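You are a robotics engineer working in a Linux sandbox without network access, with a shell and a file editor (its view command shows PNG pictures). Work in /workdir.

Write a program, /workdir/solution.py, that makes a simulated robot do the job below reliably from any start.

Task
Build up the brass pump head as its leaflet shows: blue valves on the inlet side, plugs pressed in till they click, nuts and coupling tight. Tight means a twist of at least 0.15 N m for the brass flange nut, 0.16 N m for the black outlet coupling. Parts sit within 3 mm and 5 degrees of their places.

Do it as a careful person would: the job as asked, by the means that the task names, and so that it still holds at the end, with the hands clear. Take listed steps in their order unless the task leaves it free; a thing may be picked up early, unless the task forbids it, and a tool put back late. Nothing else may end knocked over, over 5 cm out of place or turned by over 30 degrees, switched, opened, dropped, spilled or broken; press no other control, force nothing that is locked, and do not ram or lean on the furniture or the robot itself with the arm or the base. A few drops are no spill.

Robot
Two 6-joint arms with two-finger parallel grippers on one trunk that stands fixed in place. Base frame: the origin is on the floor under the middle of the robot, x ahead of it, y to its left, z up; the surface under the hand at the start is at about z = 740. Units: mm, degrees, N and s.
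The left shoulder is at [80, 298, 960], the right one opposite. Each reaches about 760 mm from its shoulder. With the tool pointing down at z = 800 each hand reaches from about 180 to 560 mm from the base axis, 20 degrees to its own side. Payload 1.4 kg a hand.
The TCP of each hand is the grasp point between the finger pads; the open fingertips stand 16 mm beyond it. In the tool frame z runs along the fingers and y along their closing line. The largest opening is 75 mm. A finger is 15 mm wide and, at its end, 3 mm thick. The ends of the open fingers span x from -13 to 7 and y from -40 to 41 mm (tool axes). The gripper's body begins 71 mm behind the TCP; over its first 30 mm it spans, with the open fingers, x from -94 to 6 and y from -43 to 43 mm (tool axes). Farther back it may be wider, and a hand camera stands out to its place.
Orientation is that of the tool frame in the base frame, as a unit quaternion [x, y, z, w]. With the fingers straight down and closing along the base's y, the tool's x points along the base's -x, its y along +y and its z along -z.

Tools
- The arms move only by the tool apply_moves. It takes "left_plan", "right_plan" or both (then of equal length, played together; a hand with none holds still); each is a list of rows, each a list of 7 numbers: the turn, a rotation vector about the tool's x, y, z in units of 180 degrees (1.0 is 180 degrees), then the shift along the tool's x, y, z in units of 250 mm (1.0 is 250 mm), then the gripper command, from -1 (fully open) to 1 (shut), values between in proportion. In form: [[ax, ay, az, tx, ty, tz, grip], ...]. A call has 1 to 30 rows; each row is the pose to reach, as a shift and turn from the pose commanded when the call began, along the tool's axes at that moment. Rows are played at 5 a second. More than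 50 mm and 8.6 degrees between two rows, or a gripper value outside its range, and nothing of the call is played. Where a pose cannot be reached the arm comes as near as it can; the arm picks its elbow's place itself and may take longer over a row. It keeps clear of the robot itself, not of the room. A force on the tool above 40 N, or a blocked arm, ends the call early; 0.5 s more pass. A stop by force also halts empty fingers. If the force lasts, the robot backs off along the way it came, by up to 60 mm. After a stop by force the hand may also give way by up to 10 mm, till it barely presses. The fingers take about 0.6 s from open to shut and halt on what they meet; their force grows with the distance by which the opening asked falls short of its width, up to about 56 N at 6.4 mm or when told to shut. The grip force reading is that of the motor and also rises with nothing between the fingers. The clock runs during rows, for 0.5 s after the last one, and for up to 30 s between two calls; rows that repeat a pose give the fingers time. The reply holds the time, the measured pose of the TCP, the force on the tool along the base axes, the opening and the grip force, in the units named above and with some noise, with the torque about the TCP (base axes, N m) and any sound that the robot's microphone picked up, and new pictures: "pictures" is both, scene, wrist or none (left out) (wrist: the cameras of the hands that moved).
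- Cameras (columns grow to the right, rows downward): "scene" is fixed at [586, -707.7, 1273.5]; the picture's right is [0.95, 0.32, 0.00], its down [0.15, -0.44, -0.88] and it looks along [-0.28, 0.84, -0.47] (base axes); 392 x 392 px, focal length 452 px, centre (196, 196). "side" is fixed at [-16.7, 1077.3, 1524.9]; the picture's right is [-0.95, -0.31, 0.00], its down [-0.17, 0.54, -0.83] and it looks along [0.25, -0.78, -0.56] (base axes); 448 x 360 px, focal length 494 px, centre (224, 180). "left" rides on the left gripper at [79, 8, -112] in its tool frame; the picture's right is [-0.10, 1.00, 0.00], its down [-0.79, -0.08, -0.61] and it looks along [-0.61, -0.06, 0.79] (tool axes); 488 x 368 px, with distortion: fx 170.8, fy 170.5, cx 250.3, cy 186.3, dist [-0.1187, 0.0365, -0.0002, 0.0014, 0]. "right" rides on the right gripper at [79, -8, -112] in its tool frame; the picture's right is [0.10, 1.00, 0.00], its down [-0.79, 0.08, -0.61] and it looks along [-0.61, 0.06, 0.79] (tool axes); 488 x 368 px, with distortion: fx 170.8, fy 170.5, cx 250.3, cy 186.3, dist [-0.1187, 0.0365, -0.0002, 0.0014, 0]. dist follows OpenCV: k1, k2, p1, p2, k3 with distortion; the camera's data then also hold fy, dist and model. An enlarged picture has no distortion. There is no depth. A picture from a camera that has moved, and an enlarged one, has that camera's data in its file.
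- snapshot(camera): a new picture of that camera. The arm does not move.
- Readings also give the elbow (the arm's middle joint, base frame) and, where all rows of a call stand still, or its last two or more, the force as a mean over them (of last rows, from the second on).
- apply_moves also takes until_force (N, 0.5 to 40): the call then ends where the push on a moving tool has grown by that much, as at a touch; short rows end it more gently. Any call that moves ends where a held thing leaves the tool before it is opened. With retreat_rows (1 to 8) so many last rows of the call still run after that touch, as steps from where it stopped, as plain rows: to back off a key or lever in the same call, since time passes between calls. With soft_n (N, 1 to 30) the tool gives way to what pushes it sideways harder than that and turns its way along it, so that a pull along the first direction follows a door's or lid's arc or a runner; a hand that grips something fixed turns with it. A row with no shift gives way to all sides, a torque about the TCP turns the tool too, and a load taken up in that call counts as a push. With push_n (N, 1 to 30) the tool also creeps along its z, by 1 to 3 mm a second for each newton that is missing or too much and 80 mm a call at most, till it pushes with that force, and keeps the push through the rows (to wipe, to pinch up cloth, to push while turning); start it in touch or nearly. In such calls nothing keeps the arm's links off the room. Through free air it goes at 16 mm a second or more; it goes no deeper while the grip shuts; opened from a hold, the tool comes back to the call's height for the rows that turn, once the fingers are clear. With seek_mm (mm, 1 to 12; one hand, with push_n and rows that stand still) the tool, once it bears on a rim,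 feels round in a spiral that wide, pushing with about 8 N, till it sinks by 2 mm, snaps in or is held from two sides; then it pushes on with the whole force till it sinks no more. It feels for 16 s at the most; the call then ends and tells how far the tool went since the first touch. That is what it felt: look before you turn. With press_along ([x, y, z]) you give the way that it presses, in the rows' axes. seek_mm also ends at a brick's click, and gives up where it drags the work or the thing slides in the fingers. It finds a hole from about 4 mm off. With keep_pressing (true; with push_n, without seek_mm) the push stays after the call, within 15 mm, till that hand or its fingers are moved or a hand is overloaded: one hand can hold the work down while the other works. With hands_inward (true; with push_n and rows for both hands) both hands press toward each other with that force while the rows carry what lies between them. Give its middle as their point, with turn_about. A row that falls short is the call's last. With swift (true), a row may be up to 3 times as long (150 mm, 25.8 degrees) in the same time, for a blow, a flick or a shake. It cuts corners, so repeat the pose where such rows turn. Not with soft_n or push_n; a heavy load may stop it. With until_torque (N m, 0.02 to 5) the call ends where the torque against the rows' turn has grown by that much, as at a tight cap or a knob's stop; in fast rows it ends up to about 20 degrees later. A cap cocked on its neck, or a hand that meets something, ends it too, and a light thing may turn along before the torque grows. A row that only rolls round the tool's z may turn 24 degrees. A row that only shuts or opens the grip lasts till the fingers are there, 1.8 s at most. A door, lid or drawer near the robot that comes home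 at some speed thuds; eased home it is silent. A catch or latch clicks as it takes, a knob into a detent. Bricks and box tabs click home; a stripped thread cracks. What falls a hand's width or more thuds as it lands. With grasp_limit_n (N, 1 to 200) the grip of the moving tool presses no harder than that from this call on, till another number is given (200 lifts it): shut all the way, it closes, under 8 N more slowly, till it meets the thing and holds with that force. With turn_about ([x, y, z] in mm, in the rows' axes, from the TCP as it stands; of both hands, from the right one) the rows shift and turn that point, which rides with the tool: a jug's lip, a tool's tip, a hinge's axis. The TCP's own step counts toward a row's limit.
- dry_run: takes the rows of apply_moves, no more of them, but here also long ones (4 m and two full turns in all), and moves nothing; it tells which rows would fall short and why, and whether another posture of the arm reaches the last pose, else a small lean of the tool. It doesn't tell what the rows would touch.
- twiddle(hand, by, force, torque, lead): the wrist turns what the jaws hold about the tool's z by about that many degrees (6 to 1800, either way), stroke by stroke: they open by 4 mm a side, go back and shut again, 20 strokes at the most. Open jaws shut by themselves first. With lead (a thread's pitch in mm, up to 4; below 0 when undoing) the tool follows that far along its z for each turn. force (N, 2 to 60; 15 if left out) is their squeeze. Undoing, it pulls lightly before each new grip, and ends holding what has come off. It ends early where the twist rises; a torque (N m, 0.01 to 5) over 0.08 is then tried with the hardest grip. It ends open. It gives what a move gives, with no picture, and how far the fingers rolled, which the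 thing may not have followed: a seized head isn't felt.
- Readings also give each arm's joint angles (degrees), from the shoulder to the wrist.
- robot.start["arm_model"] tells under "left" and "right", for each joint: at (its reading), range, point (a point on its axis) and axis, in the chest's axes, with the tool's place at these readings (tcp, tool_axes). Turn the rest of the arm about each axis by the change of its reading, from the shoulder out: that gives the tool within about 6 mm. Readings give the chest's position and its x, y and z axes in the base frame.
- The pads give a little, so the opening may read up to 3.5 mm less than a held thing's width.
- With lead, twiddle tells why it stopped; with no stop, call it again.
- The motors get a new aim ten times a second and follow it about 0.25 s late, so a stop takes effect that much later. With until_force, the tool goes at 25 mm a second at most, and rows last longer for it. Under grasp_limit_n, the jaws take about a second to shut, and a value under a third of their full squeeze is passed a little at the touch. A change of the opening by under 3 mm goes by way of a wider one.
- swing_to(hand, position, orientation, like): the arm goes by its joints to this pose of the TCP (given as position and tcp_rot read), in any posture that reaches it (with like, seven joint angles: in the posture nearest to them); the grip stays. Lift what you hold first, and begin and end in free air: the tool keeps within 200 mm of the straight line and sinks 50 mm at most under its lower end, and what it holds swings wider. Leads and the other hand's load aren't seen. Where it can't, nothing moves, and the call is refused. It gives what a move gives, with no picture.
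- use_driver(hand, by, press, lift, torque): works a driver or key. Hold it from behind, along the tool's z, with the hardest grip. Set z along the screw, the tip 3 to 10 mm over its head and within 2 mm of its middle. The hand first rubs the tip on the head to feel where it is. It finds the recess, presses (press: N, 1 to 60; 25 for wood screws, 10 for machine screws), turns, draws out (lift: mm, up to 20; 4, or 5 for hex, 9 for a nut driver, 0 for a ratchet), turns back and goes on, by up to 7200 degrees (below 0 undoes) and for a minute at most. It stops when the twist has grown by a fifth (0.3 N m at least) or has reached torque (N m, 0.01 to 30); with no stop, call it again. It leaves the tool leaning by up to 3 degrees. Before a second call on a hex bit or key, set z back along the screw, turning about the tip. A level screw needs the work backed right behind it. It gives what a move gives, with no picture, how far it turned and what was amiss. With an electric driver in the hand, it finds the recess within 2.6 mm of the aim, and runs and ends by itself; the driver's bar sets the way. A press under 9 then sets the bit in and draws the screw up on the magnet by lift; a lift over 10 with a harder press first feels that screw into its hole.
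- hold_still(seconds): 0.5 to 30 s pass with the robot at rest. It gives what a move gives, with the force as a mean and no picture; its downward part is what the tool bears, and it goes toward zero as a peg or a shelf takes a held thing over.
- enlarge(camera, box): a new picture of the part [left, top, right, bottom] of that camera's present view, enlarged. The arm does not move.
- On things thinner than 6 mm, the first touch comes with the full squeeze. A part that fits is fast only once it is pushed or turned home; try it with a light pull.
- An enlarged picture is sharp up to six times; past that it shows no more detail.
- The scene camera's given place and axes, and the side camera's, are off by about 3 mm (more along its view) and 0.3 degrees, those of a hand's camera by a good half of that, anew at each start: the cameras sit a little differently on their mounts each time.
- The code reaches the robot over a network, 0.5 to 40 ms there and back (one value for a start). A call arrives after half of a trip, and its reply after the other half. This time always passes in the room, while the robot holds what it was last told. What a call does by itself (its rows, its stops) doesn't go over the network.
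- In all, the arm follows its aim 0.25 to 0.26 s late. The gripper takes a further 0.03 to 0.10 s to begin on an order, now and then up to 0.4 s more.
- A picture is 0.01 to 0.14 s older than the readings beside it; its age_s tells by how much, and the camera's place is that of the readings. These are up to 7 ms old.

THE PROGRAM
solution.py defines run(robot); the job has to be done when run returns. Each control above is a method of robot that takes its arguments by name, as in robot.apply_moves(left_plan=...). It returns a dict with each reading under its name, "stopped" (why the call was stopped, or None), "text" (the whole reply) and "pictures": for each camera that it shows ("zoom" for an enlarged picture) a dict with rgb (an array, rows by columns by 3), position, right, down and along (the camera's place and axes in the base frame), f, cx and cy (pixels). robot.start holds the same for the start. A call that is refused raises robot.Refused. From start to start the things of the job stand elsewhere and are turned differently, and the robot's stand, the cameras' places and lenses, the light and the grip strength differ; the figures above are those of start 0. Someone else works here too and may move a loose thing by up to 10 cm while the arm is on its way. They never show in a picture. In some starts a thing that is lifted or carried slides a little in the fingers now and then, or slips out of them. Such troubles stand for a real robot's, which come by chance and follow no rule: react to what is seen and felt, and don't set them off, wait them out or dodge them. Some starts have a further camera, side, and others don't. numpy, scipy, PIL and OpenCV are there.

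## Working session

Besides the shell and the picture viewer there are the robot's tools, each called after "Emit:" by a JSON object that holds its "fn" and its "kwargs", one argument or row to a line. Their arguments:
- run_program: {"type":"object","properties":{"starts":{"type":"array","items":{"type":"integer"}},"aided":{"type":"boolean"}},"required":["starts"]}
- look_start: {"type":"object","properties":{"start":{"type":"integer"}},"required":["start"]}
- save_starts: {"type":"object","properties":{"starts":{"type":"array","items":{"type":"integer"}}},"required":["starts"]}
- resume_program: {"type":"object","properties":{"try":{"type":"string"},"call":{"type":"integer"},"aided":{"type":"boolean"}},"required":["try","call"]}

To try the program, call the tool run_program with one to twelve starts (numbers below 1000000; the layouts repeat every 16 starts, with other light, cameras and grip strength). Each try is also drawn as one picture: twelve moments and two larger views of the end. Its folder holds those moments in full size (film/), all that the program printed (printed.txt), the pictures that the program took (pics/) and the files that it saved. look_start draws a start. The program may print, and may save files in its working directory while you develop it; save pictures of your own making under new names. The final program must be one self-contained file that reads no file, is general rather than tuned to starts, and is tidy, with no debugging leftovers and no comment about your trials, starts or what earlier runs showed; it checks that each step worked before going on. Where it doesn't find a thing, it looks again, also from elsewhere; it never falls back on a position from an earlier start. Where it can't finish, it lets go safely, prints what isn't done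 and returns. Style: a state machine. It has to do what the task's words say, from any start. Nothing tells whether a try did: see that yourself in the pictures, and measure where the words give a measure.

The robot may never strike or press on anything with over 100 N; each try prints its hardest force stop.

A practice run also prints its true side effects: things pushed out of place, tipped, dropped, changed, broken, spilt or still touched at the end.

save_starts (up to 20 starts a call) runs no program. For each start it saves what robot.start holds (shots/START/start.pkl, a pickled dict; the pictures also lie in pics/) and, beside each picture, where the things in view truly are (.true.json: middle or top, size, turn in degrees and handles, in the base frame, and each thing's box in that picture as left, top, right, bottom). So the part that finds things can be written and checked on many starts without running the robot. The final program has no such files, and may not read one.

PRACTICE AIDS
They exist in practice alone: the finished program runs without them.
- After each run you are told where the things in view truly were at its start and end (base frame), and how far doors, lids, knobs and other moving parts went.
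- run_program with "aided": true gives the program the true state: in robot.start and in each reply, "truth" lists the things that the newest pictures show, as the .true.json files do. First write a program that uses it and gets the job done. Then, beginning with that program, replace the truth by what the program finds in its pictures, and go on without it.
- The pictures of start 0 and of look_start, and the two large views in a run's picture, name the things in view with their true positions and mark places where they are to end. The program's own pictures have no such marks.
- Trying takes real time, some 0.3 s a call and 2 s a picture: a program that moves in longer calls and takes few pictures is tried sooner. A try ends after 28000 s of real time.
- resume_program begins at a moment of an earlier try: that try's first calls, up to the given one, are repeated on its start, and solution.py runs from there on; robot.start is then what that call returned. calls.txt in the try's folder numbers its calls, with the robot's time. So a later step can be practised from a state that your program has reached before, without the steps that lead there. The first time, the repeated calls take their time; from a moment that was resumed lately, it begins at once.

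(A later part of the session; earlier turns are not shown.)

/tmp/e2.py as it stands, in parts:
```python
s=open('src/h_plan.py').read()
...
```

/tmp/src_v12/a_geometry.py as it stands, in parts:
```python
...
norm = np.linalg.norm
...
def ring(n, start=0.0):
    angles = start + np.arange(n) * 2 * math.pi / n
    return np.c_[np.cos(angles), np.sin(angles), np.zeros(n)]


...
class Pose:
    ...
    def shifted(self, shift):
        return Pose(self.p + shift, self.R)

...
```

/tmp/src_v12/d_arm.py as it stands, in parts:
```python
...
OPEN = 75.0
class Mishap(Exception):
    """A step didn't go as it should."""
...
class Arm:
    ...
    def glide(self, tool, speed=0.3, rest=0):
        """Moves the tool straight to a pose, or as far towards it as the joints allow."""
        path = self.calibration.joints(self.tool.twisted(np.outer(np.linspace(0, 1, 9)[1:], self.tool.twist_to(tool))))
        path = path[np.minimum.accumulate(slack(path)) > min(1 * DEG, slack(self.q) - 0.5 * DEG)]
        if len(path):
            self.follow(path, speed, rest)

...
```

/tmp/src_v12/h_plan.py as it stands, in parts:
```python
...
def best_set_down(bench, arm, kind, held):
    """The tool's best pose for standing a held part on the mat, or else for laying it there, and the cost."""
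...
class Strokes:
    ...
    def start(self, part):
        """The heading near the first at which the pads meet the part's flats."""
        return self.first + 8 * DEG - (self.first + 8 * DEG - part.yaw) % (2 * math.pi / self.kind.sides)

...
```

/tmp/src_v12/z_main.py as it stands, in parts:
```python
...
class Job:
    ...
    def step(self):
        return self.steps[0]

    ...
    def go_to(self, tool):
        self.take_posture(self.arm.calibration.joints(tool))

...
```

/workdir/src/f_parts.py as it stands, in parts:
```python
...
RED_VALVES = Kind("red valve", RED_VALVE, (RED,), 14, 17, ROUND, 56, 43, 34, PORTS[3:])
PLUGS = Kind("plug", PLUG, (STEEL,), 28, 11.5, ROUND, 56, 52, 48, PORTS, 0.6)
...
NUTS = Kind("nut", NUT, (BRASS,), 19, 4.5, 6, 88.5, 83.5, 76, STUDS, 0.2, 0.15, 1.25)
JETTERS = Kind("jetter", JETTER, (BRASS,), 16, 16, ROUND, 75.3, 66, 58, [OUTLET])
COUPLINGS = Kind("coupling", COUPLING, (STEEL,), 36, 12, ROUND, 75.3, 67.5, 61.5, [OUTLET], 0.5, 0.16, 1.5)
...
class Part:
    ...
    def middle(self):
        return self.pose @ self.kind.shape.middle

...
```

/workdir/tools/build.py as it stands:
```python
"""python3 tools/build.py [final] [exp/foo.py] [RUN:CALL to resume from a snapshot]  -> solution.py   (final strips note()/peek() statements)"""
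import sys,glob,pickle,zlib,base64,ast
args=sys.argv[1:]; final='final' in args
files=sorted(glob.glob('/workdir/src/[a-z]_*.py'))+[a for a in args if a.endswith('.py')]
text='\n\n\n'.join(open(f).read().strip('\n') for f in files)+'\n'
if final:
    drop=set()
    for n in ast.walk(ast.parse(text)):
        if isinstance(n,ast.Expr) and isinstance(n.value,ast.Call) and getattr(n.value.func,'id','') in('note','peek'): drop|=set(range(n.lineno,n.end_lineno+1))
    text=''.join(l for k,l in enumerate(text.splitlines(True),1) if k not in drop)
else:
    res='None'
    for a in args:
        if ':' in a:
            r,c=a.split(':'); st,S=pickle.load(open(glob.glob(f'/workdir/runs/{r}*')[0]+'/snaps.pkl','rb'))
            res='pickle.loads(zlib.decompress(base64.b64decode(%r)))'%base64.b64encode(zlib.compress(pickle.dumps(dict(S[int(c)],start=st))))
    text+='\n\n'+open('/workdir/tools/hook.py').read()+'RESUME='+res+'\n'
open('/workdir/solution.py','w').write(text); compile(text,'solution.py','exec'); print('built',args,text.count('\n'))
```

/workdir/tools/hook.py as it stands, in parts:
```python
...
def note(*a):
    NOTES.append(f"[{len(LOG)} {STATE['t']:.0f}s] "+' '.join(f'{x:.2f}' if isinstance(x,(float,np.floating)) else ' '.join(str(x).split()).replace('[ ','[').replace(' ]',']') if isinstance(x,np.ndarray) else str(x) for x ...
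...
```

View /workdir/view/reg.png

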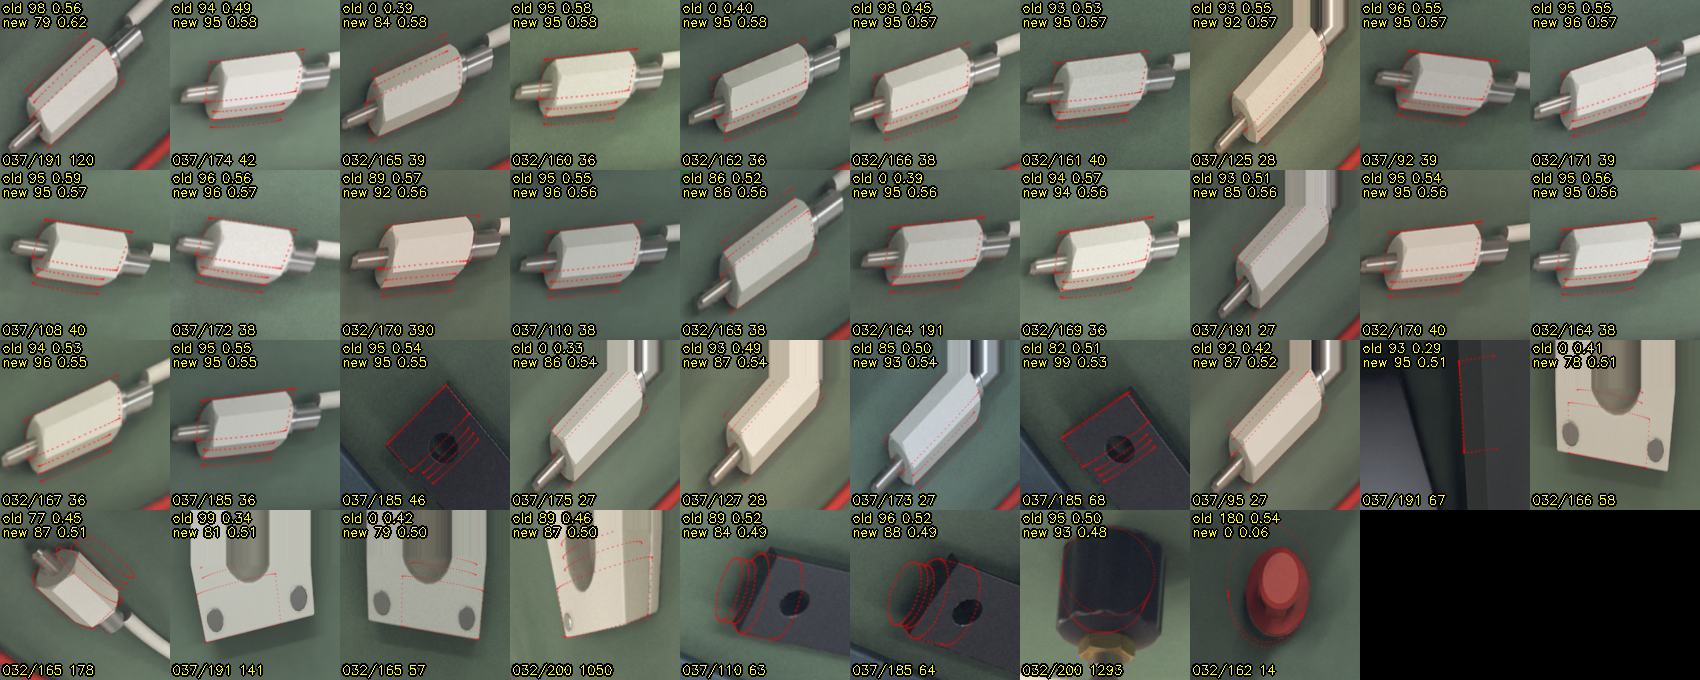

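```bash
cd /workdir && cat src/d_arm.py | sed -n '/^class Arm/,$p'; sed -n '/^def best_set_down/,/^def [a-z_]*(.*$/p' src/h_plan.py | head -60; grep -n "^def \|^class " src/h_plan.py src/e_room.py src/i_skills.py
```

```text
class Arm:
    """One arm with its gripper and camera. q holds its read joint angles, aim the commanded ones."""

    def __init__(self, robot, side):
        self.robot, self.side = robot, side
        model = robot.start["arm_model"][side]
        mirror = model["axis"][0][2]
        self.signs = np.array([mirror, 1, 1, 1, mirror, mirror])
        self.chain = Chain(np.r_[model["point"][0][:2], 0] + np.round(robot.start["chest position"]))
        self.calibration = Calibration(self.chain)
        self.lens = robot.start["pictures"][side]
        self.tint = mat_hue(hues(self.lens["rgb"]))
        self.aim = self._angles(model["at"])
        self.mount = self.chain.pose(self.aim).inv @ camera_pose(self.lens)
        self.opening, self.weight, self.heard = OPEN, 0.0, ""
        self.rest = np.array([math.copysign(50, self.chain.foot[1]), 0, 100, 75, 0, 0]) * DEG
        self._take(robot.start)

    def _angles(self, reading):
        return (np.delete(reading, 2) - SIDE_READING) * self.signs * DEG

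    def _take(self, reply):
        q = self._angles(reply[self.side + "_joint angles"])
        jacobian = self.chain.jacobian(q)[:3]
        miss = reply[self.side + "_position"] - self.chain.pose(q).p
        self.q = q + jacobian.T @ np.linalg.solve(jacobian @ jacobian.T + 200 ** 2 * np.eye(3), miss)
        self.width, self.squeeze = reply[self.side + "_width"], reply[self.side + "_finger_force"]
        self.force = np.array(reply[self.side + "_wrist_force"])
        self.torque = np.array(reply[self.side + "_ft_torque"])
        self.heard += str(reply.get("heard", ""))

    @property
    def tool(self):
        return self.calibration.pose(self.q, self.aim - self.q)

    @property
    def resting(self):
        return abs(self.q - self.rest).max() < 5 * DEG

    @property
    def clicked(self):
        return "snap" in self.heard or "click" in self.heard

    @property
    def friction(self):
        return self.chain.friction(self.q)

    def balanced(self, q):
        """The aims that keep the joints at ease at these angles, with what the hand carries."""
        return q + BALANCE - self.chain.give(q, (0, 0, TIP - 10), self.weight)

    @property
    def lead(self):
        return self.aim - self.balanced(self.q)

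    def play(self, aims, opening=None, **options):
        """Sends the joints' aims as rows; tells whether a stop on torque ended them."""
        self.opening = self.opening if opening is None else opening
        aims = np.r_[[self.aim], aims]
        counts = np.ceil(1.02 * row_counts(self.chain.pose(aims)) + 1e-6).astype(int)
        aims = np.concatenate([np.linspace(a, b, n + 1)[1:] for a, b, n in zip(aims, aims[1:], counts)])
        for part in np.array_split(aims, math.ceil(len(aims) / 30)):
            steps = self.chain.pose(self.aim).twist_to(self.chain.pose(part))
            rows = np.c_[steps[:, 3:] / math.pi, steps[:, :3] / 250, np.full(len(part), 1 - 2 * self.opening / OPEN)]
            reply = self.robot.apply_moves(**{self.side + "_plan": rows.tolist()}, **options)
            self._take(reply)
            self.aim = part[-1]
            if reply["stopped"] or "short by" in reply["text"]:
                self.aim = self.balanced(self.q)
                self.anchor()
            if not reply["stopped"] and abs(self.aim - part[-1]).max() > 5 * DEG:
                raise Mishap(f"the {self.side} arm didn't get there")
            if reply["stopped"] and "torque" not in reply["stopped"]:
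                raise Mishap(f"the {self.side} arm was stopped: {reply['stopped']}")
            if reply["stopped"]:
                return True
        return False

    def anchor(self):
        """Sets the aim outright, for rows count from it and a stop leaves it unknown."""
        tool = self.chain.pose(self.aim)
        reading = np.insert(self.aim * self.signs / DEG + SIDE_READING, 2, 0)
        try:
            self._take(self.robot.swing_to(hand=self.side, position=tool.p.tolist(), like=reading.tolist(),
                                           orientation=Rotation.from_matrix(tool.R).as_quat().tolist()))
        except self.robot.Refused:
            self.aim = self.q

    @property
    def eased(self):
        """An aim close to the present one at which no joint is about to slip."""
        return self.balanced(self.q) + np.clip(self.lead, -0.4 * self.friction, 0.4 * self.friction)

    def bearing_down(self, q, point, force):
        """The aim at which a point of the tool presses down with a force."""
        return q + BALANCE + self.chain.give(q, point, force) + self.chain.friction(q) * (np.arange(6) == SHOULDER)

    def follow(self, path, speed=0.9, rest=0):
        """Moves along joint angles, with each aim leading its joint by as much as friction needs."""
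        path = np.r_[[self.q], path]
        rows = np.maximum(row_counts(self.chain.pose(path)), (abs(np.diff(path, axis=0)) / FASTEST).max(1))
        along = np.r_[0, np.cumsum(rows + 1e-9)]
        count = math.ceil(along[-1] / speed) + 2
        pace = np.minimum(np.minimum(np.arange(count, 0, -1), np.arange(count) + 1), 3)
        stops = np.cumsum(pace) / pace.sum() * along[-1]
        at, way, aims = self.q, np.zeros(6), []
        for q in np.transpose([np.interp(stops, along, angles) for angles in path.T]):
            moves = ((q - at) * way > 0) | (abs(q - at) > 0.1 * DEG)
            at, way = np.where(moves, q, at), np.where(moves, np.sign(q - at), way)
            aims.append(self.balanced(at) + self.chain.friction(at) * way)
        self.play(aims + aims[-1:] * rest)

    def glide(self, tool, speed=0.3, rest=0):
        """Moves the tool straight to a pose, or as far towards it as the joints allow."""
        path = self.calibration.joints(self.tool.twisted(np.outer(np.linspace(0, 1, 9)[1:], self.tool.twist_to(tool))))
        path = path[np.minimum.accumulate(slack(path)) > min(1 * DEG, slack(self.q) - 0.5 * DEG)]
        if len(path):
            self.follow(path, speed, rest)

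    def settle(self):
        """Waits till an outstretched arm has stopped swinging."""
        self._take(self.robot.hold_still(seconds=2))

    def grip(self, opening, limit=200):
        """Moves the fingers, and waits till they are there or squeeze something."""
        self.weight = 0.0
        if abs(self.lead).max() > 2 * DEG:
            self.play([self.eased])
        for _ in range(3):
            self.play([self.eased], opening, grasp_limit_n=limit)
            if abs(self.width - opening) < 3 or (not opening and self.squeeze > 18):
                return
        if opening > self.width:    # fingers that can't open mustn't wedge themselves in
            self.opening = max(self.width - 0.5, 1)

    def look(self, points, least=0.0):
        """An enlarged picture round these points, without the gripper; None if they are out of view."""
        box = picture_box(self.lens, (self.tool @ self.mount).inv @ points, least)
        if box is None:
            return None
        picture = self.robot.enlarge(camera=self.side, box=box)["pictures"]["zoom"]
        self.q = self.chain.joints(camera_pose(picture) @ self.mount.inv)
        to_camera = self.mount.inv.adjoint
        doubt = to_camera @ self.calibration.doubt(self.q, self.aim - self.q) @ to_camera.T
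        view = View(picture, self.tint, self.tool @ self.mount, doubt)
        for piece in gripper_pieces(self.width + (7 if self.opening < self.width - 3 else 0)):
            view.hide(self.mount.inv @ piece, 2.0)
        return view

    def learn(self, view, fit, place, doubt=spread(0, 0)):
        """Refines the calibration by the fit of a thing whose place is known, but for this covariance."""
        to_thing = (self.mount @ fit.pose).inv.adjoint
        to_hand = to_thing.T @ np.linalg.inv(np.eye(6) + fit.information @ doubt)
        self.calibration.learn(self.q, self.aim - self.q, place @ (self.mount @ fit.pose).inv,
                               to_hand @ fit.information @ to_thing, -to_hand @ fit.pull)
        view.pose = self.tool @ self.mount
def best_set_down(bench, arm, kind, held):
    """The tool's best pose for standing a held part on the mat, or else for laying it there, and the cost."""
    spots = bench.free_spots(kind.widest / 2 + 28)
    if not len(spots):
        return None, math.inf
    handy = abs(norm((spots - arm.chain.foot)[:, :2], axis=1) - 360) + 0.4 * norm(spots - bench.head.p, axis=1)
    spot, heading, tilt, off = combinations(np.argsort(handy)[:40 if kind is COVERS else 12:2],
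                                            np.arange(0, 360, 30) * DEG,
                                            np.array([0] if kind is COVERS else [0, -90, 90]) * DEG,
                                            [0] if kind is COVERS else np.linspace(-0.44, 0.44, 5))
    turned = tool_turn(heading, math.atan2(-held.up[0], -held.up[2]) + tilt + off * kind.toppling)
    fingertips = np.concatenate(gripper_pieces(kind.width)[:2]) + 2 * Z
    lowest = (turned @ np.r_[held @ kind.shape.corners, fingertips])[..., 2].min(1)
    tools = turned.shifted(spots[spot] - (turned @ held @ kind.shape.middle) * (X + Y) - np.outer(lowest, Z))
    top_outwards = ((turned @ held).up * unit(spots[spot] - arm.chain.foot)).sum(1)
    roomy = bench.room(tools @ kind.load(held)[:, :3]).min(1) > kind.widest / 2 + 10
    return best_landing(bench, arm, kind, tools, HOVER,
                        np.where(roomy, 7 * abs(off) + (tilt != 0) * (40 + 3 * top_outwards), np.inf))


@dataclass
class Plan:
    arm: Arm
    part: Part
    tool: Pose
    opening: float
    cost: float
    track: np.ndarray = None    # where a dragged part is led, counted from where it is met

    @property
    def hover(self):
        return self.tool.shifted(HOVER * way_off(self.tool))


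def plan_pick(bench, arms, part, onward, spurned):
src/h_plan.py:15:def tool_turn(heading, lean, side=0.0):
src/h_plan.py:20:def dip(lean):
src/h_plan.py:25:def upright_grip(kind, heading, lean):
src/h_plan.py:30:def bite(cover, tools):
src/h_plan.py:36:def cover_grips(bench, part):
src/h_plan.py:52:def grips(part):
src/h_plan.py:68:def slides(kind, held):
src/h_plan.py:79:def way_off(tools):
src/h_plan.py:85:def posture_cost(q):
src/h_plan.py:92:def rate(bench, arm, tools, opening, rises, but=None, way=Z):
src/h_plan.py:108:def best_landing(bench, arm, kind, tools, rise, extra=0.0):
src/h_plan.py:115:def best_seating(bench, arm, kind, held, place):
src/h_plan.py:124:def best_set_down(bench, arm, kind, held):
src/h_plan.py:145:class Plan:
src/h_plan.py:158:def plan_pick(bench, arms, part, onward, spurned):
src/h_plan.py:180:def cheapest(plans):
src/h_plan.py:184:def trail(track, axis):
src/h_plan.py:194:def dragged_cost(bench, arm, part, points, onward):
src/h_plan.py:204:def hooks(bench, arms, part, hole):
src/h_plan.py:215:def plan_drag(bench, arms, part, onward):
src/h_plan.py:238:def plan_rake(bench, arms, part):
src/h_plan.py:263:class Strokes:
src/h_plan.py:284:def plan_strokes(bench, arms, kind, place):
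src/h_plan.py:300:def vantages(bench, arm, kind, place):
src/h_plan.py:309:def lookout(bench, arm, point):
src/h_plan.py:321:def travel(bench, arm, goal, load, others):
src/e_room.py:10:def ball_row(a, b, count, radius):
src/e_room.py:26:def hand_balls(width):
src/e_room.py:30:def arm_balls(arm, q, width, load=NO_LOAD):
src/e_room.py:39:def allowed(arm, q, width):
src/i_skills.py:6:def landing_error(arm, held, goal, span):
src/i_skills.py:18:def trim(arm, held, goal, span, tolerance):
src/i_skills.py:40:def sink(arm, point, depth):
src/i_skills.py:49:def press(arm, point, most):
src/i_skills.py:60:def bearing_along(arm, tools, point, force):
src/i_skills.py:67:def sway(arm, point, way):
src/i_skills.py:73:def turned_about(tool, pivot, angle):
src/i_skills.py:78:def stroke(arm, pivot, angle, pitch):
src/i_skills.py:87:def wrench(arm, pivot, angle, torque):
```

```bash
cd /workdir && cat > exp/x16.py <<'E'
CAP=430
_init=Job.__init__
def _i(j,r):
    _init(j,r); j.rng=np.random.default_rng(int(np.asarray(r.start['pictures']['scene']['rgb']).sum()))
    kind=[PLUGS,PLUGS,PLUGS,PLUGS,PLUGS,PLUGS,COUPLINGS,NUTS,JETTERS,RED_VALVES][j.rng.integers(10)]
    j.steps=[s for s in j.steps if s.kind is kind]; j.drops=0; print('kind',kind.name)
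Job.__init__=_i
_plans=Job.plans
def _p(j,parts):
    if j.drops:
        if len(parts)>1: parts=[p for p in j.bench.parts if p.kind is j.kind]
        parts=sorted([p for p in parts if abs(p.middle[1])<400 and min([norm(p.middle-o) for o in j.others]+[99])>14],key=lambda p:-p.score)[:1]
    yield from _plans(j,parts)
Job.plans=_p
def _c(j):
    if j.drops: print('recovered',j.drops,'after',round(STATE['t']-j.t0),'s tries',j.step.tries)
    j.others=[p.middle for p in j.bench.parts if p.kind is j.kind]
    tool,cost=best_set_down(j.bench,j.arm,j.kind,j.held)
    way=ring(1,j.rng.uniform(0,6.28))[0]
    j.go_to(tool.shifted(120*Z-35*way))
    j.arm.opening=OPEN; j.drops+=1; j.t0=STATE['t']; j.step.tries=0; j.step.surveys=1; note('DROP',j.drops)
    j.arm.glide(tool.shifted(120*Z+35*way),0.5)
    raise Mishap('practice drop')
Job.carry=_c
E
python3 tools/build.py exp/x16.py
```

```text
built ['exp/x16.py'] 2382
```

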